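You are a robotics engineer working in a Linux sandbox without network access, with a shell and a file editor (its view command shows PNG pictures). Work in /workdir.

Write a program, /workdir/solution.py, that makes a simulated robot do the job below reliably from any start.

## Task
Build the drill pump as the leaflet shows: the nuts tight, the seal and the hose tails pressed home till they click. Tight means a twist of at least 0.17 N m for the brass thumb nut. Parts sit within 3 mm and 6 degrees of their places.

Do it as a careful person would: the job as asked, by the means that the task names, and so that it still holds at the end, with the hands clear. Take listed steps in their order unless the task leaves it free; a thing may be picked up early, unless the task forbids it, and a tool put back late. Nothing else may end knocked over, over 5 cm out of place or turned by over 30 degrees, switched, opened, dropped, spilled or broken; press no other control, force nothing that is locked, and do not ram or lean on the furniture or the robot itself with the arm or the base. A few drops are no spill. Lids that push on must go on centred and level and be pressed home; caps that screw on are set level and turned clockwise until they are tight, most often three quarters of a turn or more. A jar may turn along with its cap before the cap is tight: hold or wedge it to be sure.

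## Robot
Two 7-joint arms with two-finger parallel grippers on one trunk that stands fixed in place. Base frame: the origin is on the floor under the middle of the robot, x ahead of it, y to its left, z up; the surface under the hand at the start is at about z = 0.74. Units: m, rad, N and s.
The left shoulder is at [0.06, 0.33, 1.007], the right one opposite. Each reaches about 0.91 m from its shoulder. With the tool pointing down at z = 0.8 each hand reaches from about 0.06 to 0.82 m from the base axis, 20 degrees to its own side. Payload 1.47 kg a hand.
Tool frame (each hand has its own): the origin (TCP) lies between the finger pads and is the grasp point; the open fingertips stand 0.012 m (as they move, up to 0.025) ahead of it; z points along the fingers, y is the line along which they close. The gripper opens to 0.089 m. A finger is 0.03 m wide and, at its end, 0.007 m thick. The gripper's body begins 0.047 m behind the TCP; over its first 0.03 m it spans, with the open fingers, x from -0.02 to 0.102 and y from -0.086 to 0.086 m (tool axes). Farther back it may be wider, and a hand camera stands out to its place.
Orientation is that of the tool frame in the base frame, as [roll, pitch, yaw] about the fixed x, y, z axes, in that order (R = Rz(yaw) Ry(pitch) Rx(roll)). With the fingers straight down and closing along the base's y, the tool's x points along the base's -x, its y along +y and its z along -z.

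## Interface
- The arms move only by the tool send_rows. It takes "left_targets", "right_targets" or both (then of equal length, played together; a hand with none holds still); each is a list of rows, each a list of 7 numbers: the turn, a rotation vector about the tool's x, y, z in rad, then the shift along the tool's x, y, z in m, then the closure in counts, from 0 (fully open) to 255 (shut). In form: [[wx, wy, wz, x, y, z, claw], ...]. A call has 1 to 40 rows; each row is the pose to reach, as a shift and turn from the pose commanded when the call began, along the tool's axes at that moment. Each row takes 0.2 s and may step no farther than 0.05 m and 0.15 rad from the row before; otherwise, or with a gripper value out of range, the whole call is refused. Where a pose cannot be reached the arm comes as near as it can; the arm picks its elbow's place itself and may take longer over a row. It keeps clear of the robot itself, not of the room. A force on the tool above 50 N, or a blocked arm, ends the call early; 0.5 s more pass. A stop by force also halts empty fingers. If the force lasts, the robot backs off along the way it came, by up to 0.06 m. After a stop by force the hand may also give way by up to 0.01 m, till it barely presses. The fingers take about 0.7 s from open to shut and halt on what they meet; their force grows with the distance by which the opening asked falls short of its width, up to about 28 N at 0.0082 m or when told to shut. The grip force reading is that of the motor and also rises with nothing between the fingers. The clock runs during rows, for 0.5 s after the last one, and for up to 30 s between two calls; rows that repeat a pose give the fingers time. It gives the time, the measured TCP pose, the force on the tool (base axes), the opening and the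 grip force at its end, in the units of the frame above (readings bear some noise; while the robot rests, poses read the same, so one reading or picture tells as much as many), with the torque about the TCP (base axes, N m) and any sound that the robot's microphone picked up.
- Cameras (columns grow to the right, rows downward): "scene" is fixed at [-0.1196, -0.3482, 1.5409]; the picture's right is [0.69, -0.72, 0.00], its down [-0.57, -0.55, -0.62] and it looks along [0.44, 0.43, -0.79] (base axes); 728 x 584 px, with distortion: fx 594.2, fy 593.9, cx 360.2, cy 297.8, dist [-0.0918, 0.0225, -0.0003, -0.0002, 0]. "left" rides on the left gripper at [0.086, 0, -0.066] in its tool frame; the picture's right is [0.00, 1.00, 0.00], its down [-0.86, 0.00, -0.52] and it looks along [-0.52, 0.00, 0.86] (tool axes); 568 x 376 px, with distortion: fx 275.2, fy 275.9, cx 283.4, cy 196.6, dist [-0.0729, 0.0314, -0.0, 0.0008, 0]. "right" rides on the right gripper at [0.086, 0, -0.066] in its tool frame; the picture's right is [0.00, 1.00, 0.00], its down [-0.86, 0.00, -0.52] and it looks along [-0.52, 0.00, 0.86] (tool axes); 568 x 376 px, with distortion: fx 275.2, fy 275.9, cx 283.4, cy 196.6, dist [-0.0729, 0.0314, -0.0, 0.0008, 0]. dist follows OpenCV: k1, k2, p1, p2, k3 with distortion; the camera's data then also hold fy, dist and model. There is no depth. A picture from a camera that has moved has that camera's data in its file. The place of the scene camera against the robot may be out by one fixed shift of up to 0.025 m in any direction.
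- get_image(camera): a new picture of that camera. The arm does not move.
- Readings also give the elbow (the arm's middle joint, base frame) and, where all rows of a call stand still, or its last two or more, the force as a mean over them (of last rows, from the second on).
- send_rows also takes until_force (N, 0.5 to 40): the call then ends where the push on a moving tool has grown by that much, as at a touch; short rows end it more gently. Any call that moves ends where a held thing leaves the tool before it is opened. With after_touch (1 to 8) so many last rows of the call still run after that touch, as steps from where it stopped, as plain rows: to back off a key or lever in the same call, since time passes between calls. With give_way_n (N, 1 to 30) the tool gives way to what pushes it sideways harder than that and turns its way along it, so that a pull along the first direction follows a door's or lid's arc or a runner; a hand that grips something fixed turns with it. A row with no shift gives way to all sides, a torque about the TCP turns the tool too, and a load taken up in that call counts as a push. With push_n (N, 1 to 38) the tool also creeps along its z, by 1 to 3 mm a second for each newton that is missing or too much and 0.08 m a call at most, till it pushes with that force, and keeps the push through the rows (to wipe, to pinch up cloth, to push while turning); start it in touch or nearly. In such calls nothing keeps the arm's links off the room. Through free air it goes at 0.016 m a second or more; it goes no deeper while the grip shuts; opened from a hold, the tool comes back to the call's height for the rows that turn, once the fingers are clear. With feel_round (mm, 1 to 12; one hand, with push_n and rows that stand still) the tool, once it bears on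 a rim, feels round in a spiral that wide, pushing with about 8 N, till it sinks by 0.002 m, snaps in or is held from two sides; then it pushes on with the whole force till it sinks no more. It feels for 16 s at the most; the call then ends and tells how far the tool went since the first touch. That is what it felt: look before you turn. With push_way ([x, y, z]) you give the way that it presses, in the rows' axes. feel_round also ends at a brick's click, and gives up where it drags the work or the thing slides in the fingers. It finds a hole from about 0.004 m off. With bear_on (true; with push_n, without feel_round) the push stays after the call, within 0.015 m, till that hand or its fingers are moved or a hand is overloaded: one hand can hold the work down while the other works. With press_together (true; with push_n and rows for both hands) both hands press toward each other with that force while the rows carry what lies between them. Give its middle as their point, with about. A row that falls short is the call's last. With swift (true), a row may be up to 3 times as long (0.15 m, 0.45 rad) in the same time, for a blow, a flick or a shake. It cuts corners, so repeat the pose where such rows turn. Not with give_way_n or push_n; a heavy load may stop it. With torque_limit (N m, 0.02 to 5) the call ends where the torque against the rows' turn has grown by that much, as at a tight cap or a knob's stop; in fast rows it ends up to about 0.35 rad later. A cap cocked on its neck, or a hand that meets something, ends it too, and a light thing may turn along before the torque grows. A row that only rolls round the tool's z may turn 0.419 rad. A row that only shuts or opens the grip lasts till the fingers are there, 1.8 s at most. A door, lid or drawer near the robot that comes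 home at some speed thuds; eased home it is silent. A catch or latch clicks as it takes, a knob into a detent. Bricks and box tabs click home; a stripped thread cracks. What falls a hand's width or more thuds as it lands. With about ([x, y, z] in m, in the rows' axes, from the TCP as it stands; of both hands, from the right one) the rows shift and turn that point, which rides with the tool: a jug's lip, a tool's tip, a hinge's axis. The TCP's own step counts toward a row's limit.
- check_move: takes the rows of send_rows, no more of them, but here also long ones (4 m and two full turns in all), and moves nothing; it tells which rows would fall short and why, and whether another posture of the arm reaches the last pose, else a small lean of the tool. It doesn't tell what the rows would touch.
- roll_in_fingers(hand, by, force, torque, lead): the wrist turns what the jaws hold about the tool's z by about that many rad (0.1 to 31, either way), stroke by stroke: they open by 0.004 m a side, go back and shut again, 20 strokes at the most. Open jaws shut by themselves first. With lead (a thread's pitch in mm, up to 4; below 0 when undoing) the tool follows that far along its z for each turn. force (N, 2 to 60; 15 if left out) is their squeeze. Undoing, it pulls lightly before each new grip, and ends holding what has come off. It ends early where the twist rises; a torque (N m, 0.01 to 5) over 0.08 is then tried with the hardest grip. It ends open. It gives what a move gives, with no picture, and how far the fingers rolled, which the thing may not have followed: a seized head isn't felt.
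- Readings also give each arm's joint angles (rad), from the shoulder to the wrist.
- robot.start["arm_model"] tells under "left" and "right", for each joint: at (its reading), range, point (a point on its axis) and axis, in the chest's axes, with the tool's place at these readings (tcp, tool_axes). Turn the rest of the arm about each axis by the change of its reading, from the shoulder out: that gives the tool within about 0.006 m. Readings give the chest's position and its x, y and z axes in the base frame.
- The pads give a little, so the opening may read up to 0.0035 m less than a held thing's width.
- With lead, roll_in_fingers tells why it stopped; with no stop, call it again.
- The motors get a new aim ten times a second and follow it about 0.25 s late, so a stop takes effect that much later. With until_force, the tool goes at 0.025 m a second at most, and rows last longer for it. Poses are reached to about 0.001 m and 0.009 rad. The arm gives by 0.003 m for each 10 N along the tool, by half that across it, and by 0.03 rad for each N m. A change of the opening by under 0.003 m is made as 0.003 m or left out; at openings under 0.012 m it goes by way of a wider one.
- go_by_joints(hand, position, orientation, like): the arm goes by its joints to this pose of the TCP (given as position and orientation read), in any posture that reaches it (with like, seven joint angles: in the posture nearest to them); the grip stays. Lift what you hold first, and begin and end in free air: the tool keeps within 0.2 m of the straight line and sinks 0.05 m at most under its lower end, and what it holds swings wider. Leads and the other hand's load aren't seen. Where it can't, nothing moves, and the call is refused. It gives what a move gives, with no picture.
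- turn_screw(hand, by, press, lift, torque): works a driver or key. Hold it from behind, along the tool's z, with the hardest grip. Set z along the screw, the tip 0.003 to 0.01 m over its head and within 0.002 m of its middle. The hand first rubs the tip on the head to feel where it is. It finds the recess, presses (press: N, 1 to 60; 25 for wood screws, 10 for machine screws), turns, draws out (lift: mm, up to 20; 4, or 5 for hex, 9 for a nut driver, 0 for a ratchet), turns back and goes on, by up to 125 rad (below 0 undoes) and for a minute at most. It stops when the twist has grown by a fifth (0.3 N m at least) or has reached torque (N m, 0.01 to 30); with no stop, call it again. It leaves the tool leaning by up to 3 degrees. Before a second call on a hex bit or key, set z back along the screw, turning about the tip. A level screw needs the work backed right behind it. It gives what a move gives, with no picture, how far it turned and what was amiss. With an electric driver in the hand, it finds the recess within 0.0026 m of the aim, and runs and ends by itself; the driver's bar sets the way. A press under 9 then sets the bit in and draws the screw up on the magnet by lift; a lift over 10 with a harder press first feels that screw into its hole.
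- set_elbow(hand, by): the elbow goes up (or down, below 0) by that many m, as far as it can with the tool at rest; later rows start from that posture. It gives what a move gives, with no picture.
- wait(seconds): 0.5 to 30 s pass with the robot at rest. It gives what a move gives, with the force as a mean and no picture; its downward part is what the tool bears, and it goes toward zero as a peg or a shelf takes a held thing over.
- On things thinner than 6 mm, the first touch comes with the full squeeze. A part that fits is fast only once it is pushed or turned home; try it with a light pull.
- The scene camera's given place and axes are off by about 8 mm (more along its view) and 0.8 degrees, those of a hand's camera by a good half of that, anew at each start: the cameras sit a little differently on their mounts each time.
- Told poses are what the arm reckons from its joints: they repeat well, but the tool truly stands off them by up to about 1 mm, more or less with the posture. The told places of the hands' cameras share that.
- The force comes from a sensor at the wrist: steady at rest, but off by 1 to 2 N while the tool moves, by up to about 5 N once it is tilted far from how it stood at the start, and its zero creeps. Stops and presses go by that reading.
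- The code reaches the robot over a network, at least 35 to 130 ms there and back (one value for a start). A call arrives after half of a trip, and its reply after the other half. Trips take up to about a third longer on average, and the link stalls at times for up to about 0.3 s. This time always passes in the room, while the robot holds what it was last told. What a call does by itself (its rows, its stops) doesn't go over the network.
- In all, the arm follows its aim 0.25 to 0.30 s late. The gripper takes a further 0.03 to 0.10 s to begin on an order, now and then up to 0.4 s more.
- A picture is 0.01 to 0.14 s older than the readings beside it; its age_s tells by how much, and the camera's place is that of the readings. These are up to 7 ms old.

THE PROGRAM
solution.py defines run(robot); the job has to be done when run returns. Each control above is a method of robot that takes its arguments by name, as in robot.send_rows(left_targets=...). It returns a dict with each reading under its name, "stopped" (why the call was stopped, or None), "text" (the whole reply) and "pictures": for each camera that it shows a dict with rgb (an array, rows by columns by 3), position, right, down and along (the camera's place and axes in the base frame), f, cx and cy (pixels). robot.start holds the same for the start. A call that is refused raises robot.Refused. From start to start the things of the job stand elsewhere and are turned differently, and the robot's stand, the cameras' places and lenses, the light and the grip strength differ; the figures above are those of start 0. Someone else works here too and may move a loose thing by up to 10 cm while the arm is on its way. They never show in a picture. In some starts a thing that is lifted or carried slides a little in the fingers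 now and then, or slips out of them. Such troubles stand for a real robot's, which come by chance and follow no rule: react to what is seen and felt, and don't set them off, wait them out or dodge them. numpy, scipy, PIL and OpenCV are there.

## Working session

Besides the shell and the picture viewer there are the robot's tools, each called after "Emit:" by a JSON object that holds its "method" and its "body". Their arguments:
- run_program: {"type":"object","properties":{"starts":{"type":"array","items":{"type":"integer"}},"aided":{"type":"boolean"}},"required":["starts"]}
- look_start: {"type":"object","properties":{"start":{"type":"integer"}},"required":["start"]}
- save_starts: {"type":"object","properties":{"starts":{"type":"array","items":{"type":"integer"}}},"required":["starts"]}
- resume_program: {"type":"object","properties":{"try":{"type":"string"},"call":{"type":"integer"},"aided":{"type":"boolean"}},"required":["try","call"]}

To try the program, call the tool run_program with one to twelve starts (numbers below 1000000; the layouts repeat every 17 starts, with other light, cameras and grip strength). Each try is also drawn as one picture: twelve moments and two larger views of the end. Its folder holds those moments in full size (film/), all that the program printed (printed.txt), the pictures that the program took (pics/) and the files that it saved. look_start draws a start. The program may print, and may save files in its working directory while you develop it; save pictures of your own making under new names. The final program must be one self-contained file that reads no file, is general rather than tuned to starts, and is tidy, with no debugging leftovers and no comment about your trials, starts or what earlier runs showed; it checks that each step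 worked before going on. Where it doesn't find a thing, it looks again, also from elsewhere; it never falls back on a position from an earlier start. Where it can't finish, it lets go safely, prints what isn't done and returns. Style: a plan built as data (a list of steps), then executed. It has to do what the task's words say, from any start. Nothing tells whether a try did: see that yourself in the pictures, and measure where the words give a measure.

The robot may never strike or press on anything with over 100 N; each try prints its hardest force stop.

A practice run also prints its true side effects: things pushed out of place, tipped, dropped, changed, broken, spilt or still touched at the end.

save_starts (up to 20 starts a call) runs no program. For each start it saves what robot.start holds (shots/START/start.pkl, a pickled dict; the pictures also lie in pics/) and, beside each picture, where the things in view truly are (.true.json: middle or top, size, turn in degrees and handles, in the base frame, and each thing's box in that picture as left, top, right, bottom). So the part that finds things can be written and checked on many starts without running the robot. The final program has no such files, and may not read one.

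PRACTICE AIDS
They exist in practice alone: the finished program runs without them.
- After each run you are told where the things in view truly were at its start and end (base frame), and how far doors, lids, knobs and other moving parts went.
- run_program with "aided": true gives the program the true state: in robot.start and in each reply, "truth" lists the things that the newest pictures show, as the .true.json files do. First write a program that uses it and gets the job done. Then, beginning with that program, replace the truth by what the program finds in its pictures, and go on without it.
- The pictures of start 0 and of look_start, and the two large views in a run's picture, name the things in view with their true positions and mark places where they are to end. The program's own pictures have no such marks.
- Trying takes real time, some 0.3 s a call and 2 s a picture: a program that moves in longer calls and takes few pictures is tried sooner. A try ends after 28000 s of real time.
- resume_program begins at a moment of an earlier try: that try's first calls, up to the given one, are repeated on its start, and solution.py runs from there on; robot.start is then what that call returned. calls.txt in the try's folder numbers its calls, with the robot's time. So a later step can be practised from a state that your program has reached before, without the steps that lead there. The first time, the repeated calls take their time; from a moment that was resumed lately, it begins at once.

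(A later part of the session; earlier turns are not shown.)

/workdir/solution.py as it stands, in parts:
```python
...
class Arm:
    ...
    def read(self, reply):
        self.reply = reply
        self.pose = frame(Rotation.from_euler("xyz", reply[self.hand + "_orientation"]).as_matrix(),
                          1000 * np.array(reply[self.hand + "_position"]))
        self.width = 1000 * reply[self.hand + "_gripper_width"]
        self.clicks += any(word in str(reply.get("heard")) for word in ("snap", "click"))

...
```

View /workdir/v/a.png

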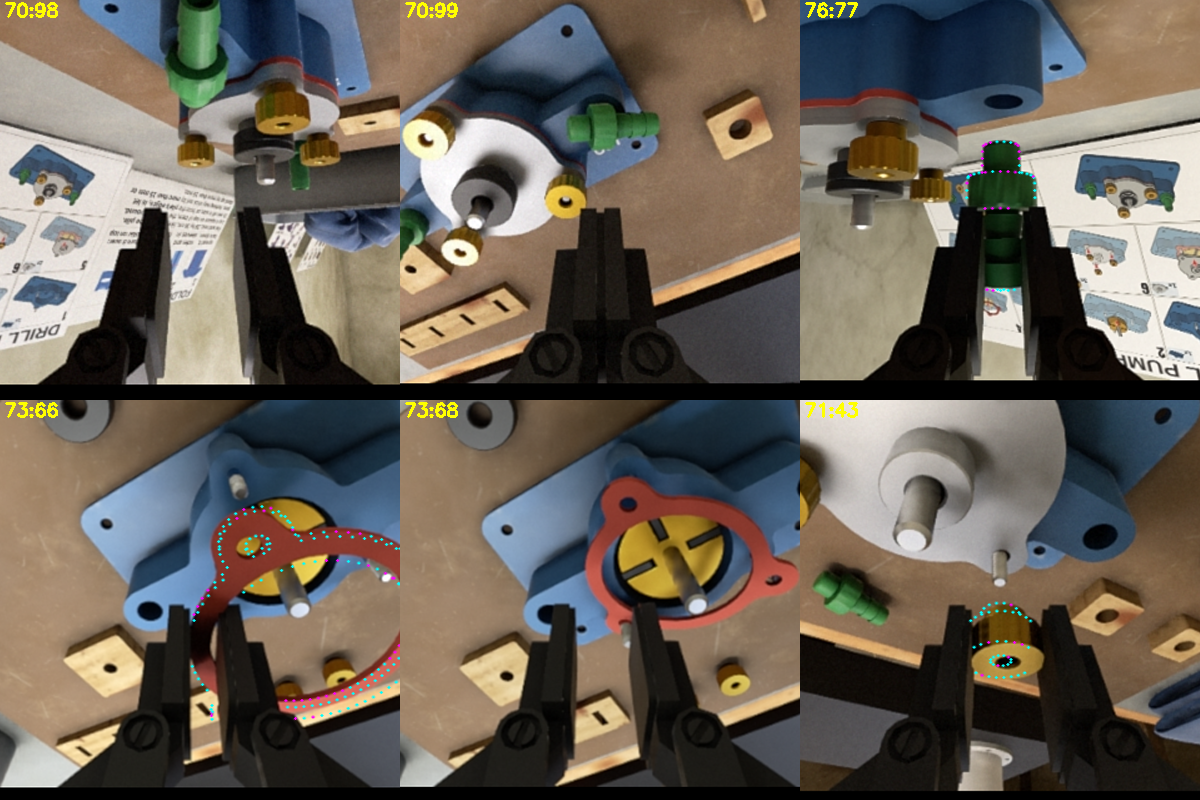

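```bash
cd /workdir; cat src/20_vision.py; cat build.sh; python -m pyflakes solution.py 2>&1 | head; awk 'length>120' solution.py
```

```text
# ---------------------------------------------------------------- pictures

class View:
    """A picture of a hand's camera, taken at rest."""

    def __init__(self, picture, arm):
        self.arm, self.picture = arm, picture
        axes = squared_up([picture["right"], picture["down"], picture["along"]]).T
        self.told = frame(axes, 1000 * np.array(picture["position"]))
        self.image = cv2.GaussianBlur(picture["rgb"].astype(np.float32), (0, 0), 0.6)
        self.fingers = Thing(fingers(round(arm.width)), arm.pose)
        self.mount = np.eye(4)          # what the arm was off by in this posture
        self.clear = self.beside([self.fingers])

    @property
    def pose(self):
        return self.told @ self.arm.mount @ self.mount

    def lens(self, local):
        """Pixels of points given in the camera's frame."""
        picture = self.picture
        k1, k2, p1, p2, k3 = picture["dist"]
        x, y = np.clip(local[:, :2] / np.maximum(local[:, 2:], 1), -1.5, 1.5).T
        r = x * x + y * y
        gain = 1 + r * (k1 + r * (k2 + r * k3))
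        return np.stack([picture["f"] * (x * gain + 2 * p1 * x * y + p2 * (r + 2 * x * x)) + picture["cx"],
                         picture["fy"] * (y * gain + p1 * (r + 2 * y * y) + 2 * p2 * x * y) + picture["cy"]], 1)

    def pixels(self, points):
        return self.lens(placed(inv(self.pose), points))

    def at(self, image, pixels):
        """An image's values at the pixels; those outside it read its border."""
        return image[np.clip(np.rint(pixels[..., 1]).astype(int), 0, image.shape[0] - 1),
                     np.clip(np.rint(pixels[..., 0]).astype(int), 0, image.shape[1] - 1)]

    def beside(self, things):
        """An image that is true away from the things and from the picture's border."""
        mask = np.zeros(self.image.shape[:2], np.uint8)
        mask[2:-2, 2:-2] = 1
        for thing in things:
            for hull in thing.shape.hulls:
                cv2.fillConvexPoly(mask, cv2.convexHull(self.pixels(placed(thing.pose, hull)).astype(np.int32)), 0)
        return cv2.erode(mask, np.ones((7, 7), np.uint8)) > 0

    def shows(self, points, others=()):
        """Whether each point is in the picture, with neither the fingers nor other things in front of it."""
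        shown = self.at(self.clear, self.pixels(points))
        for thing in others:
            shown[shown] = ~thing.hides(self.pose[:3, 3], points[shown], -0.4)
        return shown

    def coloured(self, colour):
        """An image of how well each pixel has a colour (0 to 1)."""
        return colour(*np.moveaxis(self.image * self.arm.white_balance.astype(np.float32) + 4, 2, 0))

    def share(self, colour, points):
        """How well the picture has a colour at the points."""
        return self.at(self.coloured(colour), self.pixels(points)).sum() / max(1, len(points))

    @cached_property
    def grain(self):
        """An image of complex numbers: the edges' strength (up to 1) at twice the angle of their normal."""
        slope = cv2.Sobel(self.image, -1, 1, 0) / 8 + 1j * cv2.Sobel(self.image, -1, 0, 1) / 8
        return ndimage.gaussian_filter(np.sum(slope ** 2, 2) / (np.sum(abs(slope) ** 2, 2) + 60), 1.0)

    def outline(self, thing, others):
        """A thing's edge points that should show here: in its frame, as pixels, and the edges' normals."""
        eye = (inv(thing.pose) @ self.pose)[:3, 3]
        edges = thing.shape.outline(eye)
        edges = edges[~thing.shape.hides(eye, edges[:, :3], -0.3)]
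        edges = edges[self.shows(placed(thing.pose, edges[:, :3]), others)]
        pixels = self.pixels(placed(thing.pose, edges[:, :3]))
        along = unit(self.pixels(placed(thing.pose, edges[:, :3] + 0.1 * edges[:, 3:])) - pixels)
        return edges[:, :3], pixels, along[:, ::-1] * (-1, 1)

    def nearest_edges(self, pixels, normals, reach):
        """How far along each normal the likeliest edge lies, and how clear it is (0 to 1)."""
        if not len(pixels):
            return np.zeros(0), np.zeros(0)
        steps = np.arange(-reach - 1, reach + 1.01, 0.5)
        spots = pixels[:, None] + steps[:, None] * normals[:, None]
        aside = (normals[:, ::-1] * (-1, 1))[:, None]
        profile = sum(cv2.remap(self.image, (spots + k * aside).astype(np.float32), None, cv2.INTER_CUBIC)
                      for k in (-1, 0, 1)) / 3
        slope, steps = norm(profile[:, 2:] - profile[:, :-2], axis=2), steps[2:-2]
        before, here, after = slope[:, :-2], slope[:, 1:-1], slope[:, 2:]
        peaks = here * ((here >= before) & (here >= after))
        best = np.arange(len(pixels)), np.argmax(np.sqrt(peaks) * np.exp(-0.5 * (steps / reach) ** 2), 1)
        bend = np.minimum(before[best] - 2 * here[best] + after[best], -1e-6)
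        offsets = steps[best[1]] + 0.25 * np.clip((before[best] - after[best]) / bend, -2, 2)
        return offsets, np.clip(peaks[best] / 6 - 0.5, 0, 1)


def moved_by(thing, step, axes):
    """The thing's pose after a shift and a turn about its middle, both given along the axes."""
    middle = thing.middle
    return frame(rotation_by(axes @ step[3:]), middle + axes @ step[:3]) @ shift(*-middle) @ thing.pose


def slack(level=20.0, upward=20.0, tilt=30.0, spin=30.0):
    """How far a fit may doubt a pose: shifts in mm and turns in degrees."""
    return np.r_[level, level, upward, np.radians([tilt, tilt, spin])]


def fit(things, views, others, reaches, doubt, axes=np.eye(3), cameras=(), camera_doubt=slack(6, 6, 1, 1)):
    """Moves the things, and the mounts of some arms or views, until the outlines lie on the pictures' edges."""
    doubt = np.r_[np.tile(doubt, len(things)), np.tile(camera_doubt, len(cameras))]
    total = np.zeros(len(doubt))
    for reach in reaches:
        slopes, offsets, clarity = [], [], []
        for (k, thing), view in product(enumerate(things), views):
            points, pixels, normals = view.outline(thing, [t for t in others if t is not thing])
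            found = view.nearest_edges(pixels, normals, reach)
            points = placed(thing.pose, points)
            local = placed(inv(view.pose), points)
            by_local = np.stack([np.sum((view.lens(local + 0.1 * axis) - pixels) * normals, 1) / 0.1
                                 for axis in np.eye(3)], 1)
            by_base = by_local @ view.pose[:3, :3].T
            rows = np.zeros((len(points), len(total) // 6, 6))
            rows[:, k] = np.hstack([by_base @ axes, np.cross(points - thing.middle, by_base) @ axes])
            for place, camera in enumerate(cameras, len(things)):
                if camera in (view, view.arm):
                    rows[:, place] = -np.hstack([by_local, np.cross(local, by_local)])
            slopes.append(rows.reshape(len(points), len(total)))
            offsets.append(found[0])
            clarity.append(found[1])
        slopes, offsets, clarity = map(np.concatenate, (slopes, offsets, clarity))
        step = np.zeros(len(total))
        for scale in np.array([4, 2, 1, 1, 1]) * max(0.3, reach / 6):
            weighted = slopes.T * clarity / (1 + ((offsets - slopes @ step) / scale) ** 2)
            step = np.linalg.solve(weighted @ slopes + np.diag(doubt ** -2), weighted @ offsets - total / doubt ** 2)
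        total += step
        for thing, own in zip(things, step.reshape(-1, 6)):
            thing.pose = moved_by(thing, own, axes)
        for camera, own in zip(cameras, step.reshape(-1, 6)[len(things):]):
            camera.mount = camera.mount @ frame(rotation_by(own[3:]), own[:3])


def agreement(thing, views, others):
    """The share of a thing's outline that the pictures bear out; lines that run one way only count for half."""
    ways = np.array(polar(1.0, np.arange(0, 180, 22.5)))
    borne = count = 0
    for view in views:
        _, pixels, normals = view.outline(thing, [t for t in others if t is not thing])
        offsets, clarity = view.nearest_edges(pixels, normals, 1.5)
        weights = (normals @ ways) ** 4
        shares = clarity / (1 + (offsets / 0.8) ** 4) @ weights / (weights.sum(0) + 0.5)
        borne, count = borne + len(pixels) * (shares.mean() + shares.min()) / 2, count + len(pixels)
    return borne / (count + 10)


def ramp(value, low, high):
    return np.clip((value - low) / (high - low), 0, 1)


def blue(r, g, b):
    return ramp(b / r, 1.02, 1.25)


def green(r, g, b):
    return ramp(g / np.maximum(r, b), 1.1, 1.3)


def red(r, g, b):
    return ramp(r / g, 1.5, 1.9) * ramp(b / g, 0.55, 0.75)


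def brass(r, g, b):
    return np.maximum(ramp(b / g, 0.62, 0.42), ramp(g, 190, 230) * ramp(b / g, 0.95, 0.85)) * ramp(r / g, 0.8, 0.9)


def dark(r, g, b):
    return np.maximum(ramp(b / r, 0.75, 0.9) * ramp(g, 125, 85), ramp(g, 55, 35)) * ramp(b / r, 1.5, 1.3)


def grey(r, g, b):
    return ramp(b / r, 0.65, 0.85)


def pale(r, g, b):
    return ramp(b / r, 0.85, 0.97) * ramp(b / r, 1.3, 1.15) * ramp(g, 120, 190)


BOARD_COLOUR = np.array([135.0, 105.0, 85.0])


def attitudes(tilts, spins=(0,)):
    """Ways for a thing to lie: every tilt towards all sides, with every spin about its own axis."""
    found = []
    for tilt in tilts:
        bearings = np.linspace(0, 360, 1 + int(22 * np.sin(np.radians(tilt))), endpoint=False)
        found += [turn(Z, bearing) @ turn(Y, tilt) @ turn(Z, spin) for bearing in bearings for spin in spins]
    return found


def likely_places(kind, views, alike, grid):
    """The points of a grid (heights, rows, columns) that show the kind's colour, those in a patch of its size first."""
    points = grid.reshape(-1, 3)
    votes, count = 0, 0.5
    for view in views:
        shown = view.shows(points)
        votes = votes + shown * view.at(view.coloured(kind.colour) * view.beside(alike), view.pixels(points))
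        count = count + shown
    share = (votes / count).reshape(grid.shape[:3])
    cells = kind.shape.radius / norm(grid[0, 0, 1] - grid[0, 0, 0])
    inner, outer = (ndimage.gaussian_filter(share, (0, size, size), mode="nearest").ravel()
                    for size in (cells / 2.5, cells))
    patch = np.where(inner > 0.05, inner - 1.3 * outer, -1)
    while patch.max() > -1:
        place = points[patch.argmax()]
        patch[norm(points[:, :2] - place[:2], axis=1) < 1.1 * kind.shape.radius] = -1
        yield place


def resting(shape, attitude):
    """The pose of a shape that lies so on the plane z = 0, its middle over the origin."""
    corners, middle = placed(attitude, shape.corners), placed(attitude, shape.middle[None])[0]
    return shift(-middle[0], -middle[1], -corners[:, 2].min()) @ attitude


def lattice(span, step, heights=(0,)):
    steps = np.arange(-span, span + step / 2, step)
    return np.array(list(product(steps, steps, heights)))


def search(kind, views, others, poses, moves, doubt, axes=np.eye(3)):
    """Tries each pose with each move and fits the likeliest few; gives the best pose and its merit (0 to 1)."""
    middle = Thing(kind.shape, poses[0]).middle
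    core = kind.shape.core[::1 + len(kind.shape.core) // 30]
    cues = [(view, cv2.blur(view.coloured(kind.colour), (3, 3)),
             view.pixels(middle + moves)[:, None] - view.pixels(middle[None])) for view in views]
    guesses = []
    for pose in poses:
        score = np.zeros(len(moves))
        for view, colour, slides in cues:
            _, pixels, normals = view.outline(Thing(kind.shape, pose), [])
            every = slice(None, None, 1 + len(pixels) // 120)
            wanted = (normals[every, 0] - 1j * normals[every, 1]) ** 2
            score += (view.at(view.grain, pixels[every] + slides) @ wanted).real / (len(wanted) + 10)
            score += 0.4 * view.at(colour, view.pixels(placed(pose, core)) + slides).mean(1)
        guesses.append((score.max(), shift(*moves[score.argmax()]) @ pose))
    best, merit = None, -1.0
    for rank, (_, pose) in enumerate(sorted(guesses, key=lambda guess: -guess[0])[:20]):
        if rank > 3 and not 0.3 < merit < 0.62:         # clearly there, or clearly not
            break
        thing = Thing(kind.shape, pose)
        fit([thing], views, others, (4, 3, 2, 1.5), doubt, axes)
        points = placed(thing.pose, core)
        hue = np.concatenate([view.at(colour, view.pixels(points[view.shows(points, others)]))
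                              for view, colour, _ in cues])
        own = agreement(thing, views, others) * min(1, 0.4 + hue.sum() / (len(hue) + 1))
        if own > merit:
            best, merit = thing.pose, own
    return best, merit


#!/bin/sh
# build.sh [SKIP list]: with an argument, the logging build
cd /workdir
if [ $# -eq 0 ]; then cat src/*.py > solution.py; else (cat src/*.py dev/log.py; echo "SKIP = $1") > solution.py; fi
python -c "import ast;ast.parse(open('solution.py').read())" && wc -l solution.py
python3.13: No module named pyflakes
```

```bash
cd /workdir; python - <<'E'
import ast,re,collections
s=open('solution.py').read(); t=ast.parse(s)
names=set()
for n in ast.walk(t):
    if isinstance(n,(ast.FunctionDef,ast.ClassDef)): names.add(n.name)
    if isinstance(n,ast.Name) and isinstance(n.ctx,ast.Store): names.add(n.id)
    if isinstance(n,ast.Attribute) and isinstance(n.ctx,ast.Store): names.add(n.attr)
    if isinstance(n,ast.alias): names.add(n.asname or n.name)
    if isinstance(n,ast.arg): names.add(n.arg)
print([n for n in names if len(re.findall(r'\b'+n+r'\b',s))<2])
E
./build.sh "['DROP']"
```

```text
[]
1903 solution.py
```

Emit:
{"method": "run_program", "body": {"starts": [81,82,83,84,85,86,87,88,89,90], "aided": true}}

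```text
start 81: the program ran to its end; ended at 1553 s after 689 calls; force stops 0; side effects: none; picture: runs/038_start81/film.png
truly, at the start (base frame, m): pump rotor middle [0.544, 0.237, 0.791], turned 136.0 degrees; pump vane middle [0.39, 0.32, 0.764], turned 0.0 degrees; pump vane middle [0.39, 0.275, 0.764], turned 0.0 degrees; pump vane middle [0.39, 0.23, 0.764], turned 0.0 degrees; pump vane middle [0.39, 0.185, 0.764], turned 0.0 degrees; pump gasket middle [0.577, -0.135, 0.763], turned -90.0 degrees; pump cover middle [0.658, 0.179, 0.763], turned 171.0 degrees; brass thumb nut middle [0.365, 0.121, 0.761], turned 143.0 degrees; brass thumb nut middle [0.396, -0.063, 0.761], turned 5.0 degrees; brass thumb nut middle [0.416, 0.035, 0.761], turned -60.0 degrees; shaft seal middle [0.328, 0.272, 0.758], turned 93.0 degrees; hose tail middle [0.358, 0.073, 0.764], turned 43.0 degrees; hose tail middle [0.491, -0.13, 0.764], turned 53.0 degrees; pump body middle [0.526, 0.07, 0.784], turned -90.0 degrees; earplug box middle [0.475, -0.315, 0.791], turned -98.0 degrees; pump parts board middle [0.49, 0.07, 0.753], turned -90.0 degrees
truly, at the end (base frame, m): pump rotor middle [0.477, 0.073, 0.798], turned -168.0 degrees; pump vane middle [0.584, 0.085, 0.764], turned -1.0 degrees; pump vane middle [0.434, 0.247, 0.754], turned -124.0 degrees; pump vane middle [0.61, 0.032, 0.754], turned 177.0 degrees; pump vane middle [0.495, 0.076, 0.796], turned -168.0 degrees; pump gasket middle [0.576, -0.135, 0.763], turned -90.0 degrees; pump cover middle [0.659, 0.179, 0.762], turned 170.0 degrees; brass thumb nut middle [0.364, 0.121, 0.761], turned 143.0 degrees; brass thumb nut middle [0.395, -0.063, 0.761], turned 5.0 degrees; brass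 thumb nut middle [0.41, 0.035, 0.761], turned -57.0 degrees; shaft seal middle [0.327, 0.272, 0.758], turned 93.0 degrees; hose tail middle [0.355, 0.056, 0.765], turned -28.0 degrees; hose tail middle [0.493, -0.147, 0.765], turned -13.0 degrees
set the rotor into the body: dropped on purpose
slide vane 1 into its slot: dropped on purpose
slide vane 1 into its slot: the vane does not go in
slide vane 1 into its slot: the vane does not go in
slide vane 1 into its slot: the vane does not go in
slide vane 1 into its slot: the vane does not go in
slide vane 1 into its slot: the right arm did not get through: stopped in row 9 (right hand): the held thing left the tool; the commanded pose is now the measured one
slide vane 1 into its slot: the vane is hemmed in
slide vane 1 into its slot: the vane does not go in
slide vane 1 into its slot: the vane does not go in
slide vane 1 into its slot: the vane does not go in
Not done: slide vane 1 into its slot; slide vane 2 into its slot; slide vane 3 into its slot; slide vane 4 into its slot; lay the gasket on; set the cover on; set nut 1 on its stud; tighten nut 1; set nut 2 on its stud; tighten nut 2; set nut 3 on its stud; tighten nut 3; set the seal on the shaft; press the seal home; set hose tail 1 into its port; press hose tail 1 home; set hose tail 2 into its port; press hose tail 2 home; take the hands away.
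real 2232

start 82: the program ran to its end; ended at 2061 s after 897 calls; force stops 0; side effects: none; picture: runs/038_start82/film.png
truly, at the start (base frame, m): pump rotor middle [0.425, 0.22, 0.796], turned -90.0 degrees; pump vane middle [0.34, 0.32, 0.764], turned 0.0 degrees; pump vane middle [0.34, 0.275, 0.764], turned 0.0 degrees; pump vane middle [0.34, 0.23, 0.764], turned 0.0 degrees; pump vane middle [0.34, 0.185, 0.764], turned 0.0 degrees; pump gasket middle [0.527, -0.135, 0.763], turned -90.0 degrees; pump cover middle [0.572, 0.32, 0.763], turned -169.0 degrees; brass thumb nut middle [0.279, -0.029, 0.761], turned 3.0 degrees; brass thumb nut middle [0.289, 0.067, 0.761], turned -161.0 degrees; brass thumb nut middle [0.352, 0.04, 0.761], turned 118.0 degrees; shaft seal middle [0.28, 0.232, 0.758], turned -165.0 degrees; hose tail middle [0.313, -0.174, 0.764], turned 146.0 degrees; hose tail middle [0.579, 0.073, 0.764], turned 113.0 degrees; blue work t-shirt middle [0.499, 0.506, 0.79], its own corners (two of the hem, then the upper outer ends) [[0.456, 0.408, 0.746], [0.475, 0.44, 0.745], [0.539, 0.41, 0.774], [0.524, 0.41, 0.748]], the middle of its top edge [0.52, 0.565, 0.822], 12% lying open; pump body middle [0.476, 0.07, 0.784], turned -90.0 degrees; grey laundry tub middle [0.505, 0.51, 0.782], turned -90.0 degrees
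truly, at the end (base frame, m): pump rotor middle [0.477, 0.07, 0.798], turned -89.0 degrees; pump gasket middle [0.473, 0.076, 0.794], turned 31.0 degrees; pump cover middle [0.473, 0.075, 0.806], turned 31.0 degrees; brass thumb nut middle [0.523, 0.071, 0.811], turned -36.0 degrees; brass thumb nut middle [0.453, 0.109, 0.811], turned 124.0 degrees; brass thumb nut middle [0.454, 0.03, 0.811], turned 55.0 degrees; shaft seal middle [0.477, 0.069, 0.816], turned 38.0 degrees; hose tail middle [0.475, 0.146, 0.806], turned 58.0 degrees; hose tail middle [0.478, -0.006, 0.806], turned -85.0 degrees
set the rotor into the body: dropped on purpose
slide vane 1 into its slot: dropped on purpose
slide vane 2 into its slot: dropped on purpose
slide vane 3 into its slot: dropped on purpose
slide vane 4 into its slot: dropped on purpose
lay the gasket on: dropped on purpose
set the cover on: dropped on purpose
set nut 1 on its stud: dropped on purpose
set nut 2 on its stud: dropped on purpose
set nut 3 on its stud: dropped on purpose
set the seal on the shaft: dropped on purpose
set hose tail 1 into its port: dropped on purpose
set hose tail 2 into its port: dropped on purpose
The pump is built.
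real 2508

start 83: the program ran to its end; ended at 759 s after 312 calls; force stops 0; side effects: none; picture: runs/038_start83/film.png
truly, at the start (base frame, m): pump rotor middle [0.581, -0.131, 0.782], turned 13.0 degrees; pump vane middle [0.29, 0.22, 0.764], turned 0.0 degrees; pump vane middle [0.29, 0.175, 0.764], turned 0.0 degrees; pump vane middle [0.29, 0.13, 0.764], turned 0.0 degrees; pump vane middle [0.29, 0.085, 0.764], turned 0.0 degrees; pump gasket middle [0.477, -0.235, 0.763], turned -90.0 degrees; pump cover middle [0.506, 0.145, 0.763], turned 76.0 degrees; brass thumb nut middle [0.255, -0.051, 0.761], turned 151.0 degrees; brass thumb nut middle [0.53, 0.006, 0.761], turned 7.0 degrees; brass thumb nut middle [0.228, -0.18, 0.761], turned -63.0 degrees; shaft seal middle [0.387, 0.245, 0.758], turned 100.0 degrees; hose tail middle [0.528, -0.043, 0.764], turned 35.0 degrees; hose tail middle [0.316, -0.029, 0.764], turned 65.0 degrees; chalk reel middle [0.495, -0.416, 0.794], turned -78.0 degrees; pump body middle [0.426, -0.03, 0.784], turned -90.0 degrees; earplug box middle [0.375, -0.415, 0.791], turned -98.0 degrees
truly, at the end (base frame, m): pump rotor middle [0.593, -0.123, 0.768], turned 106.0 degrees; pump vane middle [0.29, 0.22, 0.764], turned 0.0 degrees; pump vane middle [0.29, 0.175, 0.764], turned 0.0 degrees; pump vane middle [0.29, 0.13, 0.764], turned 0.0 degrees; pump vane middle [0.29, 0.085, 0.764], turned 0.0 degrees; pump gasket middle [0.477, -0.235, 0.763], turned -90.0 degrees; pump cover middle [0.506, 0.145, 0.763], turned 76.0 degrees; brass thumb nut middle [0.255, -0.051, 0.761], turned 151.0 degrees; brass thumb nut middle [0.53, 0.006, 0.761], turned 7.0 degrees; brass thumb nut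 middle [0.228, -0.18, 0.761], turned -63.0 degrees; shaft seal middle [0.387, 0.245, 0.758], turned 100.0 degrees; hose tail middle [0.531, -0.048, 0.765], turned -48.0 degrees; hose tail middle [0.314, -0.023, 0.765], turned 106.0 degrees
set the rotor into the body: dropped on purpose
set the rotor into the body: no loose rotor is in sight
set the rotor into the body: the rotor is hemmed in
set the rotor into the body: the rotor is hemmed in
set the rotor into the body: no loose rotor is in sight
set the rotor into the body: the rotor is hemmed in
set the rotor into the body: the rotor is hemmed in
set the rotor into the body: the rotor is hemmed in
set the rotor into the body: the rotor is hemmed in
set the rotor into the body: the rotor is hemmed in
Not done: set the rotor into the body; slide vane 1 into its slot; slide vane 2 into its slot; slide vane 3 into its slot; slide vane 4 into its slot; lay the gasket on; set the cover on; set nut 1 on its stud; tighten nut 1; set nut 2 on its stud; tighten nut 2; set nut 3 on its stud; tighten nut 3; set the seal on the shaft; press the seal home; set hose tail 1 into its port; press hose tail 1 home; set hose tail 2 into its port; press hose tail 2 home; take the hands away.
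real 1010

start 84: the program ran to its end; ended at 3818 s after 1681 calls; force stops 0; side effects: none; picture: runs/038_start84/film.png
truly, at the start (base frame, m): pump rotor middle [0.431, 0.023, 0.791], turned -152.0 degrees; pump vane middle [0.44, 0.22, 0.764], turned 0.0 degrees; pump vane middle [0.44, 0.175, 0.764], turned 0.0 degrees; pump vane middle [0.44, 0.13, 0.764], turned 0.0 degrees; pump vane middle [0.44, 0.085, 0.764], turned 0.0 degrees; pump gasket middle [0.627, -0.235, 0.763], turned -90.0 degrees; pump cover middle [0.656, 0.178, 0.763], turned -136.0 degrees; brass thumb nut middle [0.694, -0.08, 0.761], turned -40.0 degrees; brass thumb nut middle [0.444, -0.053, 0.761], turned 85.0 degrees; brass thumb nut middle [0.381, -0.048, 0.761], turned 14.0 degrees; shaft seal middle [0.684, 0.062, 0.758], turned 117.0 degrees; hose tail middle [0.481, -0.16, 0.764], turned 47.0 degrees; hose tail middle [0.68, 0.001, 0.764], turned -28.0 degrees; blue work t-shirt middle [0.599, 0.407, 0.79], its own corners (two of the hem, then the upper outer ends) [[0.556, 0.308, 0.746], [0.574, 0.34, 0.745], [0.639, 0.31, 0.774], [0.624, 0.31, 0.748]], the middle of its top edge [0.62, 0.466, 0.822], 12% lying open; pump body middle [0.576, -0.03, 0.784], turned -90.0 degrees; pump parts board middle [0.54, -0.03, 0.753], turned -90.0 degrees
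truly, at the end (base frame, m): pump rotor middle [0.586, -0.028, 0.798], turned 4.0 degrees; pump gasket middle [0.594, -0.028, 0.794], turned -92.0 degrees; pump cover middle [0.593, -0.028, 0.806], turned -92.0 degrees; brass thumb nut middle [0.561, -0.067, 0.811], turned -146.0 degrees; brass thumb nut middle [0.632, -0.03, 0.811], turned 124.0 degrees; brass thumb nut middle [0.564, 0.013, 0.811], turned 150.0 degrees; shaft seal middle [0.586, -0.028, 0.816], turned 83.0 degrees; hose tail middle [0.589, 0.048, 0.806], turned 128.0 degrees; hose tail middle [0.583, -0.104, 0.806], turned 99.0 degrees
set the rotor into the body: dropped on purpose
slide vane 1 into its slot: dropped on purpose
slide vane 1 into its slot: the vane does not go in
slide vane 1 into its slot: the vane does not go in
slide vane 1 into its slot: the vane does not go in
slide vane 1 into its slot: the vane does not go in
slide vane 2 into its slot: dropped on purpose
slide vane 3 into its slot: the left arm did not get through: stopped in row 6 (left hand): the held thing left the tool; the commanded pose is now the measured one
slide vane 3 into its slot: dropped on purpose
slide vane 4 into its slot: the fingers did not get the vane
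slide vane 4 into its slot: dropped on purpose
slide vane 4 into its slot: the fingers did not get the vane
slide vane 4 into its slot: the fingers did not get the vane
slide vane 4 into its slot: the fingers did not get the vane
slide vane 4 into its slot: the left arm did not get through: stopped in row 14 (left hand): the held thing left the tool; the commanded pose is now the measured one
lay the gasket on: dropped on purpose
set the cover on: dropped on purpose
set nut 1 on its stud: dropped on purpose
set nut 2 on its stud: dropped on purpose
set nut 3 on its stud: dropped on purpose
set the seal on the shaft: dropped on purpose
set the seal on the shaft: the seal is hemmed in
set the seal on the shaft: the seal does not go in
set hose tail 1 into its port: dropped on purpose
set hose tail 2 into its port: dropped on purpose
The pump is built.
real 5057

start 85: the program ran to its end; ended at 2909 s after 1166 calls; force stops 0; side effects: none; picture: runs/038_start85/film.png
truly, at the start (base frame, m): pump rotor middle [0.277, -0.025, 0.791], turned 117.0 degrees; pump vane middle [0.29, 0.27, 0.764], turned 0.0 degrees; pump vane middle [0.29, 0.225, 0.764], turned 0.0 degrees; pump vane middle [0.29, 0.18, 0.764], turned 0.0 degrees; pump vane middle [0.29, 0.135, 0.764], turned 0.0 degrees; pump gasket middle [0.477, -0.185, 0.763], turned -90.0 degrees; pump cover middle [0.541, 0.209, 0.763], turned 65.0 degrees; brass thumb nut middle [0.54, -0.031, 0.761], turned 85.0 degrees; brass thumb nut middle [0.581, 0.014, 0.751], turned 97.0 degrees; brass thumb nut middle [0.209, -0.246, 0.751], turned 98.0 degrees; shaft seal middle [0.554, 0.09, 0.758], turned 69.0 degrees; hose tail middle [0.541, -0.075, 0.764], turned 17.0 degrees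; hose tail middle [0.298, -0.172, 0.764], turned -110.0 degrees; earplug box middle [0.375, -0.365, 0.791], turned -98.0 degrees; chalk reel middle [0.495, -0.366, 0.794], turned -78.0 degrees; pump body middle [0.426, 0.02, 0.784], turned -90.0 degrees
truly, at the end (base frame, m): pump rotor middle [0.426, 0.015, 0.798], turned 87.0 degrees; pump gasket middle [0.433, 0.015, 0.794], turned -91.0 degrees; pump cover middle [0.422, 0.009, 0.806], turned 149.0 degrees; brass thumb nut middle [0.471, 0.014, 0.811], turned 134.0 degrees; brass thumb nut middle [0.401, -0.024, 0.811], turned -148.0 degrees; brass thumb nut middle [0.403, 0.056, 0.811], turned 133.0 degrees; shaft seal middle [0.426, 0.015, 0.816], turned 2.0 degrees; hose tail middle [0.423, -0.06, 0.806], turned -18.0 degrees; hose tail middle [0.427, 0.092, 0.806], turned -19.0 degrees
set the rotor into the body: dropped on purpose
slide vane 1 into its slot: dropped on purpose
slide vane 2 into its slot: dropped on purpose
slide vane 3 into its slot: dropped on purpose
slide vane 3 into its slot: the vane does not go in
slide vane 4 into its slot: the vane is hemmed in
slide vane 4 into its slot: dropped on purpose
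slide vane 4 into its slot: the vane is hemmed in
lay the gasket on: dropped on purpose
set the cover on: dropped on purpose
set nut 1 on its stud: dropped on purpose
set nut 2 on its stud: dropped on purpose
set nut 3 on its stud: dropped on purpose
set the seal on the shaft: dropped on purpose
set hose tail 1 into its port: dropped on purpose
set hose tail 2 into its port: dropped on purpose
The pump is built.
real 3732

start 86: the program ran to its end; ended at 2687 s after 1223 calls; force stops 0; side effects: vp tail1 on the floor; picture: runs/038_start86/film.png
truly, at the start (base frame, m): pump rotor middle [0.302, 0.107, 0.779], turned 17.0 degrees; pump vane middle [0.39, 0.32, 0.764], turned 0.0 degrees; pump vane middle [0.39, 0.275, 0.764], turned 0.0 degrees; pump vane middle [0.39, 0.23, 0.764], turned 0.0 degrees; pump vane middle [0.39, 0.185, 0.764], turned 0.0 degrees; pump gasket middle [0.577, -0.135, 0.763], turned -90.0 degrees; pump cover middle [0.625, 0.253, 0.763], turned -88.0 degrees; brass thumb nut middle [0.406, -0.169, 0.761], turned -110.0 degrees; brass thumb nut middle [0.67, -0.054, 0.751], turned 92.0 degrees; brass thumb nut middle [0.31, -0.157, 0.751], turned 87.0 degrees; shaft seal middle [0.664, 0.146, 0.754], turned -168.0 degrees; hose tail middle [0.334, -0.131, 0.764], turned -76.0 degrees; hose tail middle [0.304, -0.085, 0.752], turned -144.0 degrees; earplug box middle [0.475, -0.315, 0.791], turned -98.0 degrees; pump body middle [0.526, 0.07, 0.784], turned -90.0 degrees; pump parts board middle [0.49, 0.07, 0.753], turned -90.0 degrees
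truly, at the end (base frame, m): pump rotor middle [0.525, 0.07, 0.798], turned 9.0 degrees; pump vane middle [0.523, 0.088, 0.78], turned 98.0 degrees; pump vane middle [0.505, 0.067, 0.78], turned 8.0 degrees; pump vane middle [0.544, 0.072, 0.78], turned -172.0 degrees; pump vane middle [0.528, 0.051, 0.78], turned -79.0 degrees; pump gasket middle [0.522, 0.076, 0.794], turned 30.0 degrees; pump cover middle [0.585, 0.132, 0.769], turned 170.0 degrees; brass thumb nut middle [0.572, 0.069, 0.811], turned -180.0 degrees; brass thumb nut middle [0.503, 0.11, 0.811], turned 23.0 degrees; brass thumb nut middle [0.502, 0.03, 0.811], turned -103.0 degrees; shaft seal middle [0.525, 0.07, 0.798], turned -41.0 degrees; hose tail middle [0.411, -0.093, 0.764], turned -178.0 degrees; hose tail middle [0.259, -0.118, 0.012], turned -151.0 degrees
set the rotor into the body: dropped on purpose
slide vane 1 into its slot: dropped on purpose
slide vane 2 into its slot: dropped on purpose
slide vane 3 into its slot: dropped on purpose
slide vane 4 into its slot: dropped on purpose
lay the gasket on: dropped on purpose
set the cover on: dropped on purpose
set nut 1 on its stud: dropped on purpose
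set nut 1 on its stud: the left arm did not get through: stopped in row 5 (left hand): the held thing left the tool; the commanded pose is now the measured one
set nut 2 on its stud: dropped on purpose
tighten nut 2: the pump body is not where it was
tighten nut 2: the pump body is not where it was
set nut 3 on its stud: dropped on purpose
set the seal on the shaft: dropped on purpose
press the seal home: the seal does not click
press the seal home: the seal is not down in its seat
press the seal home: the seal does not click
press the seal home: the seal is not down in its seat
press the seal home: the seal does not click
press the seal home: the seal does not click
press the seal home: the seal does not click
press the seal home: the seal is not down in its seat
press the seal home: the seal does not click
press the seal home: the seal is not down in its seat
Not done: press the seal home; set hose tail 1 into its port; press hose tail 1 home; set hose tail 2 into its port; press hose tail 2 home; take the hands away.
real 2979

start 87: the program ran to its end; ended at 2743 s after 1174 calls; force stops 0; side effects: none; picture: runs/038_start87/film.png
truly, at the start (base frame, m): pump rotor middle [0.439, 0.344, 0.791], turned 119.0 degrees; pump vane middle [0.29, 0.32, 0.764], turned 0.0 degrees; pump vane middle [0.29, 0.275, 0.764], turned 0.0 degrees; pump vane middle [0.29, 0.23, 0.764], turned 0.0 degrees; pump vane middle [0.29, 0.185, 0.764], turned 0.0 degrees; pump gasket middle [0.477, -0.135, 0.763], turned -90.0 degrees; pump cover middle [0.507, 0.232, 0.763], turned -94.0 degrees; brass thumb nut middle [0.208, -0.137, 0.751], turned -91.0 degrees; brass thumb nut middle [0.252, 0.135, 0.761], turned -30.0 degrees; brass thumb nut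 middle [0.247, 0.01, 0.761], turned -37.0 degrees; shaft seal middle [0.338, 0.334, 0.758], turned -77.0 degrees; hose tail middle [0.321, -0.192, 0.764], turned 75.0 degrees; hose tail middle [0.408, -0.055, 0.764], turned -99.0 degrees; pump body middle [0.426, 0.07, 0.784], turned -90.0 degrees; pump parts board middle [0.39, 0.07, 0.753], turned -90.0 degrees; blue work t-shirt middle [0.449, 0.507, 0.79], its own corners (two of the hem, then the upper outer ends) [[0.406, 0.408, 0.746], [0.424, 0.44, 0.745], [0.489, 0.41, 0.774], [0.474, 0.41, 0.748]], the middle of its top edge [0.47, 0.566, 0.822], 12% lying open
truly, at the end (base frame, m): pump rotor middle [0.425, 0.069, 0.798], turned 89.0 degrees; pump gasket middle [0.421, 0.076, 0.794], turned 29.0 degrees; pump cover middle [0.431, 0.069, 0.806], turned -91.0 degrees; brass thumb nut middle [0.402, 0.11, 0.811], turned -92.0 degrees; brass thumb nut middle [0.401, 0.03, 0.811], turned 162.0 degrees; brass thumb nut middle [0.47, 0.069, 0.811], turned -30.0 degrees; shaft seal middle [0.424, 0.069, 0.816], turned 30.0 degrees; hose tail middle [0.425, 0.146, 0.806], turned 78.0 degrees; hose tail middle [0.424, -0.006, 0.806], turned -57.0 degrees
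set the rotor into the body: dropped on purpose
set the rotor into the body: the fingers met something beside the rotor
slide vane 1 into its slot: dropped on purpose
slide vane 2 into its slot: dropped on purpose
slide vane 3 into its slot: dropped on purpose
slide vane 4 into its slot: dropped on purpose
lay the gasket on: dropped on purpose
set the cover on: dropped on purpose
set nut 1 on its stud: dropped on purpose
set nut 2 on its stud: dropped on purpose
set nut 3 on its stud: dropped on purpose
set nut 3 on its stud: the thumb nut is not down in its seat
set the seal on the shaft: dropped on purpose
set hose tail 1 into its port: dropped on purpose
set hose tail 2 into its port: dropped on purpose
The pump is built.
real 3651

start 88: the program ran to its end; ended at 2977 s after 1219 calls; force stops 0; side effects: none; picture: runs/038_start88/film.png
truly, at the start (base frame, m): pump rotor middle [0.332, 0.133, 0.791], turned 8.0 degrees; pump vane middle [0.39, 0.17, 0.764], turned 0.0 degrees; pump vane middle [0.39, 0.125, 0.764], turned 0.0 degrees; pump vane middle [0.39, 0.08, 0.764], turned 0.0 degrees; pump vane middle [0.39, 0.035, 0.764], turned 0.0 degrees; pump gasket middle [0.577, -0.285, 0.763], turned -90.0 degrees; pump cover middle [0.632, 0.129, 0.763], turned 130.0 degrees; brass thumb nut middle [0.613, -0.05, 0.761], turned 114.0 degrees; brass thumb nut middle [0.327, -0.24, 0.761], turned -120.0 degrees; brass thumb nut middle [0.327, -0.305, 0.761], turned -3.0 degrees; shaft seal middle [0.449, 0.202, 0.758], turned -30.0 degrees; hose tail middle [0.388, -0.085, 0.765], turned -22.0 degrees; hose tail middle [0.717, -0.243, 0.752], turned 14.0 degrees; blue work t-shirt middle [0.549, 0.357, 0.79], its own corners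 (two of the hem, then the upper outer ends) [[0.506, 0.258, 0.746], [0.524, 0.29, 0.745], [0.589, 0.26, 0.774], [0.574, 0.26, 0.748]], the middle of its top edge [0.57, 0.416, 0.822], 12% lying open; grey laundry tub middle [0.555, 0.36, 0.782], turned -90.0 degrees; earplug box middle [0.475, -0.465, 0.791], turned -98.0 degrees
truly, at the end (base frame, m): pump rotor middle [0.529, -0.083, 0.798], turned 90.0 degrees; pump cover middle [0.537, -0.082, 0.806], turned -90.0 degrees; brass thumb nut middle [0.575, -0.082, 0.811], turned 158.0 degrees; brass thumb nut middle [0.506, -0.042, 0.811], turned -157.0 degrees; brass thumb nut middle [0.506, -0.122, 0.811], turned -14.0 degrees; shaft seal middle [0.53, -0.082, 0.816], turned -179.0 degrees; hose tail middle [0.529, -0.006, 0.806], turned 81.0 degrees; hose tail middle [0.529, -0.158, 0.806], turned -164.0 degrees
set the rotor into the body: dropped on purpose
slide vane 1 into its slot: dropped on purpose
slide vane 2 into its slot: dropped on purpose
slide vane 3 into its slot: dropped on purpose
slide vane 4 into its slot: dropped on purpose
slide vane 4 into its slot: the left arm did not get through: stopped in row 5 (left hand): the held thing left the tool; the commanded pose is now the measured one
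lay the gasket on: dropped on purpose
set the cover on: dropped on purpose
set nut 1 on its stud: the left arm did not get through: stopped in row 4 (left hand): the held thing left the tool; the commanded pose is now the measured one
tighten nut 1: the thumb nut is not down in its seat
set nut 2 on its stud: dropped on purpose
set nut 3 on its stud: dropped on purpose
set nut 3 on its stud: the thumb nut is not down in its seat
set the seal on the shaft: dropped on purpose
set hose tail 1 into its port: dropped on purpose
set hose tail 2 into its port: dropped on purpose
The pump is built.
real 3823

start 89: the program ran to its end; ended at 845 s after 306 calls; force stops 0; side effects: none; picture: runs/038_start89/film.png
truly, at the start (base frame, m): pump rotor middle [0.532, 0.072, 0.791], turned -107.0 degrees; pump vane middle [0.29, 0.32, 0.764], turned 0.0 degrees; pump vane middle [0.29, 0.275, 0.764], turned 0.0 degrees; pump vane middle [0.29, 0.23, 0.764], turned 0.0 degrees; pump vane middle [0.29, 0.185, 0.764], turned 0.0 degrees; pump gasket middle [0.477, -0.135, 0.763], turned -90.0 degrees; pump cover middle [0.512, 0.269, 0.763], turned -105.0 degrees; brass thumb nut middle [0.554, -0.032, 0.761], turned 151.0 degrees; brass thumb nut middle [0.295, 0.089, 0.761], turned 75.0 degrees; brass thumb nut middle [0.209, -0.157, 0.751], turned 89.0 degrees; shaft seal middle [0.356, 0.354, 0.758], turned -142.0 degrees; hose tail middle [0.321, -0.039, 0.764], turned 87.0 degrees; hose tail middle [0.385, -0.108, 0.764], turned 36.0 degrees; pump body middle [0.426, 0.07, 0.784], turned -90.0 degrees; pump parts board middle [0.39, 0.07, 0.753], turned -90.0 degrees; earplug box middle [0.375, -0.315, 0.791], turned -98.0 degrees
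truly, at the end (base frame, m): pump rotor middle [0.552, 0.074, 0.769], turned -98.0 degrees; pump vane middle [0.29, 0.32, 0.764], turned 0.0 degrees; pump vane middle [0.29, 0.275, 0.764], turned 0.0 degrees; pump vane middle [0.29, 0.23, 0.764], turned 0.0 degrees; pump vane middle [0.29, 0.185, 0.764], turned 0.0 degrees; pump gasket middle [0.477, -0.135, 0.763], turned -90.0 degrees; pump cover middle [0.512, 0.269, 0.763], turned -105.0 degrees; brass thumb nut middle [0.554, -0.032, 0.761], turned 151.0 degrees; brass thumb nut middle [0.295, 0.089, 0.761], turned 75.0 degrees; brass thumb nut middle [0.209, -0.157, 0.751], turned 89.0 degrees; shaft seal middle [0.356, 0.354, 0.758], turned -142.0 degrees; hose tail middle [0.327, -0.039, 0.765], turned -2.0 degrees; hose tail middle [0.384, -0.107, 0.764], turned 125.0 degrees
set the rotor into the body: dropped on purpose
set the rotor into the body: no loose rotor is in sight
set the rotor into the body: the fingers did not get the rotor
set the rotor into the body: no loose rotor is in sight
set the rotor into the body: the fingers did not get the rotor
set the rotor into the body: the fingers did not get the rotor
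set the rotor into the body: the fingers did not get the rotor
set the rotor into the body: no loose rotor is in sight
set the rotor into the body: no loose rotor is in sight
set the rotor into the body: no loose rotor is in sight
Not done: set the rotor into the body; slide vane 1 into its slot; slide vane 2 into its slot; slide vane 3 into its slot; slide vane 4 into its slot; lay the gasket on; set the cover on; set nut 1 on its stud; tighten nut 1; set nut 2 on its stud; tighten nut 2; set nut 3 on its stud; tighten nut 3; set the seal on the shaft; press the seal home; set hose tail 1 into its port; press hose tail 1 home; set hose tail 2 into its port; press hose tail 2 home; take the hands away.
real 1871

start 90: the program ran to its end; ended at 3093 s after 1309 calls; force stops 0; side effects: none; picture: runs/038_start90/film.png
truly, at the start (base frame, m): pump rotor middle [0.37, 0.167, 0.791], turned -170.0 degrees; pump vane middle [0.29, 0.22, 0.764], turned 0.0 degrees; pump vane middle [0.29, 0.175, 0.764], turned 0.0 degrees; pump vane middle [0.29, 0.13, 0.764], turned 0.0 degrees; pump vane middle [0.29, 0.085, 0.764], turned 0.0 degrees; pump gasket middle [0.477, -0.235, 0.763], turned -90.0 degrees; pump cover middle [0.541, 0.2, 0.763], turned -123.0 degrees; brass thumb nut middle [0.549, -0.076, 0.761], turned -44.0 degrees; brass thumb nut middle [0.272, 0.015, 0.761], turned -105.0 degrees; brass thumb nut middle [0.278, -0.029, 0.761], turned -62.0 degrees; shaft seal middle [0.531, 0.022, 0.758], turned 141.0 degrees; hose tail middle [0.546, -0.136, 0.764], turned 117.0 degrees; hose tail middle [0.28, -0.14, 0.764], turned 47.0 degrees; blue work t-shirt middle [0.449, 0.407, 0.79], its own corners (two of the hem, then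 the upper outer ends) [[0.406, 0.308, 0.746], [0.424, 0.34, 0.745], [0.489, 0.31, 0.774], [0.474, 0.31, 0.748]], the middle of its top edge [0.47, 0.466, 0.822], 12% lying open; pump body middle [0.426, -0.03, 0.784], turned -90.0 degrees; grey laundry tub middle [0.455, 0.41, 0.782], turned -90.0 degrees
truly, at the end (base frame, m): pump rotor middle [0.424, -0.03, 0.798], turned -92.0 degrees; pump gasket middle [0.42, -0.024, 0.794], turned 30.0 degrees; pump cover middle [0.431, -0.03, 0.806], turned -91.0 degrees; brass thumb nut middle [0.47, -0.031, 0.811], turned 10.0 degrees; brass thumb nut middle [0.402, 0.01, 0.811], turned -157.0 degrees; brass thumb nut middle [0.401, -0.07, 0.811], turned -109.0 degrees; shaft seal middle [0.423, -0.03, 0.816], turned -52.0 degrees; hose tail middle [0.423, -0.106, 0.806], turned 147.0 degrees; hose tail middle [0.425, 0.046, 0.806], turned 147.0 degrees
set the rotor into the body: dropped on purpose
slide vane 1 into its slot: dropped on purpose
slide vane 2 into its slot: dropped on purpose
slide vane 3 into its slot: dropped on purpose
slide vane 4 into its slot: the vane is hemmed in
slide vane 4 into its slot: the vane is hemmed in
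slide vane 4 into its slot: dropped on purpose
slide vane 4 into its slot: the left arm did not get through: stopped in row 19 (left hand): the held thing left the tool; the commanded pose is now the measured one
lay the gasket on: dropped on purpose
lay the gasket on: no loose gasket is in sight
lay the gasket on: no loose gasket is in sight
lay the gasket on: the gasket is not down in its seat
set the cover on: dropped on purpose
set nut 1 on its stud: dropped on purpose
set nut 1 on its stud: the left arm did not get through: stopped in row 5 (left hand): the held thing left the tool; the commanded pose is now the measured one
tighten nut 1: the thumb nut is not down in its seat
set nut 2 on its stud: dropped on purpose
set nut 3 on its stud: dropped on purpose
set the seal on the shaft: dropped on purpose
set hose tail 1 into its port: dropped on purpose
set hose tail 2 into its port: the right arm did not get through: stopped in row 16 (right hand): the held thing left the tool; the commanded pose is now the measured one
The pump is built.
real 4196
```

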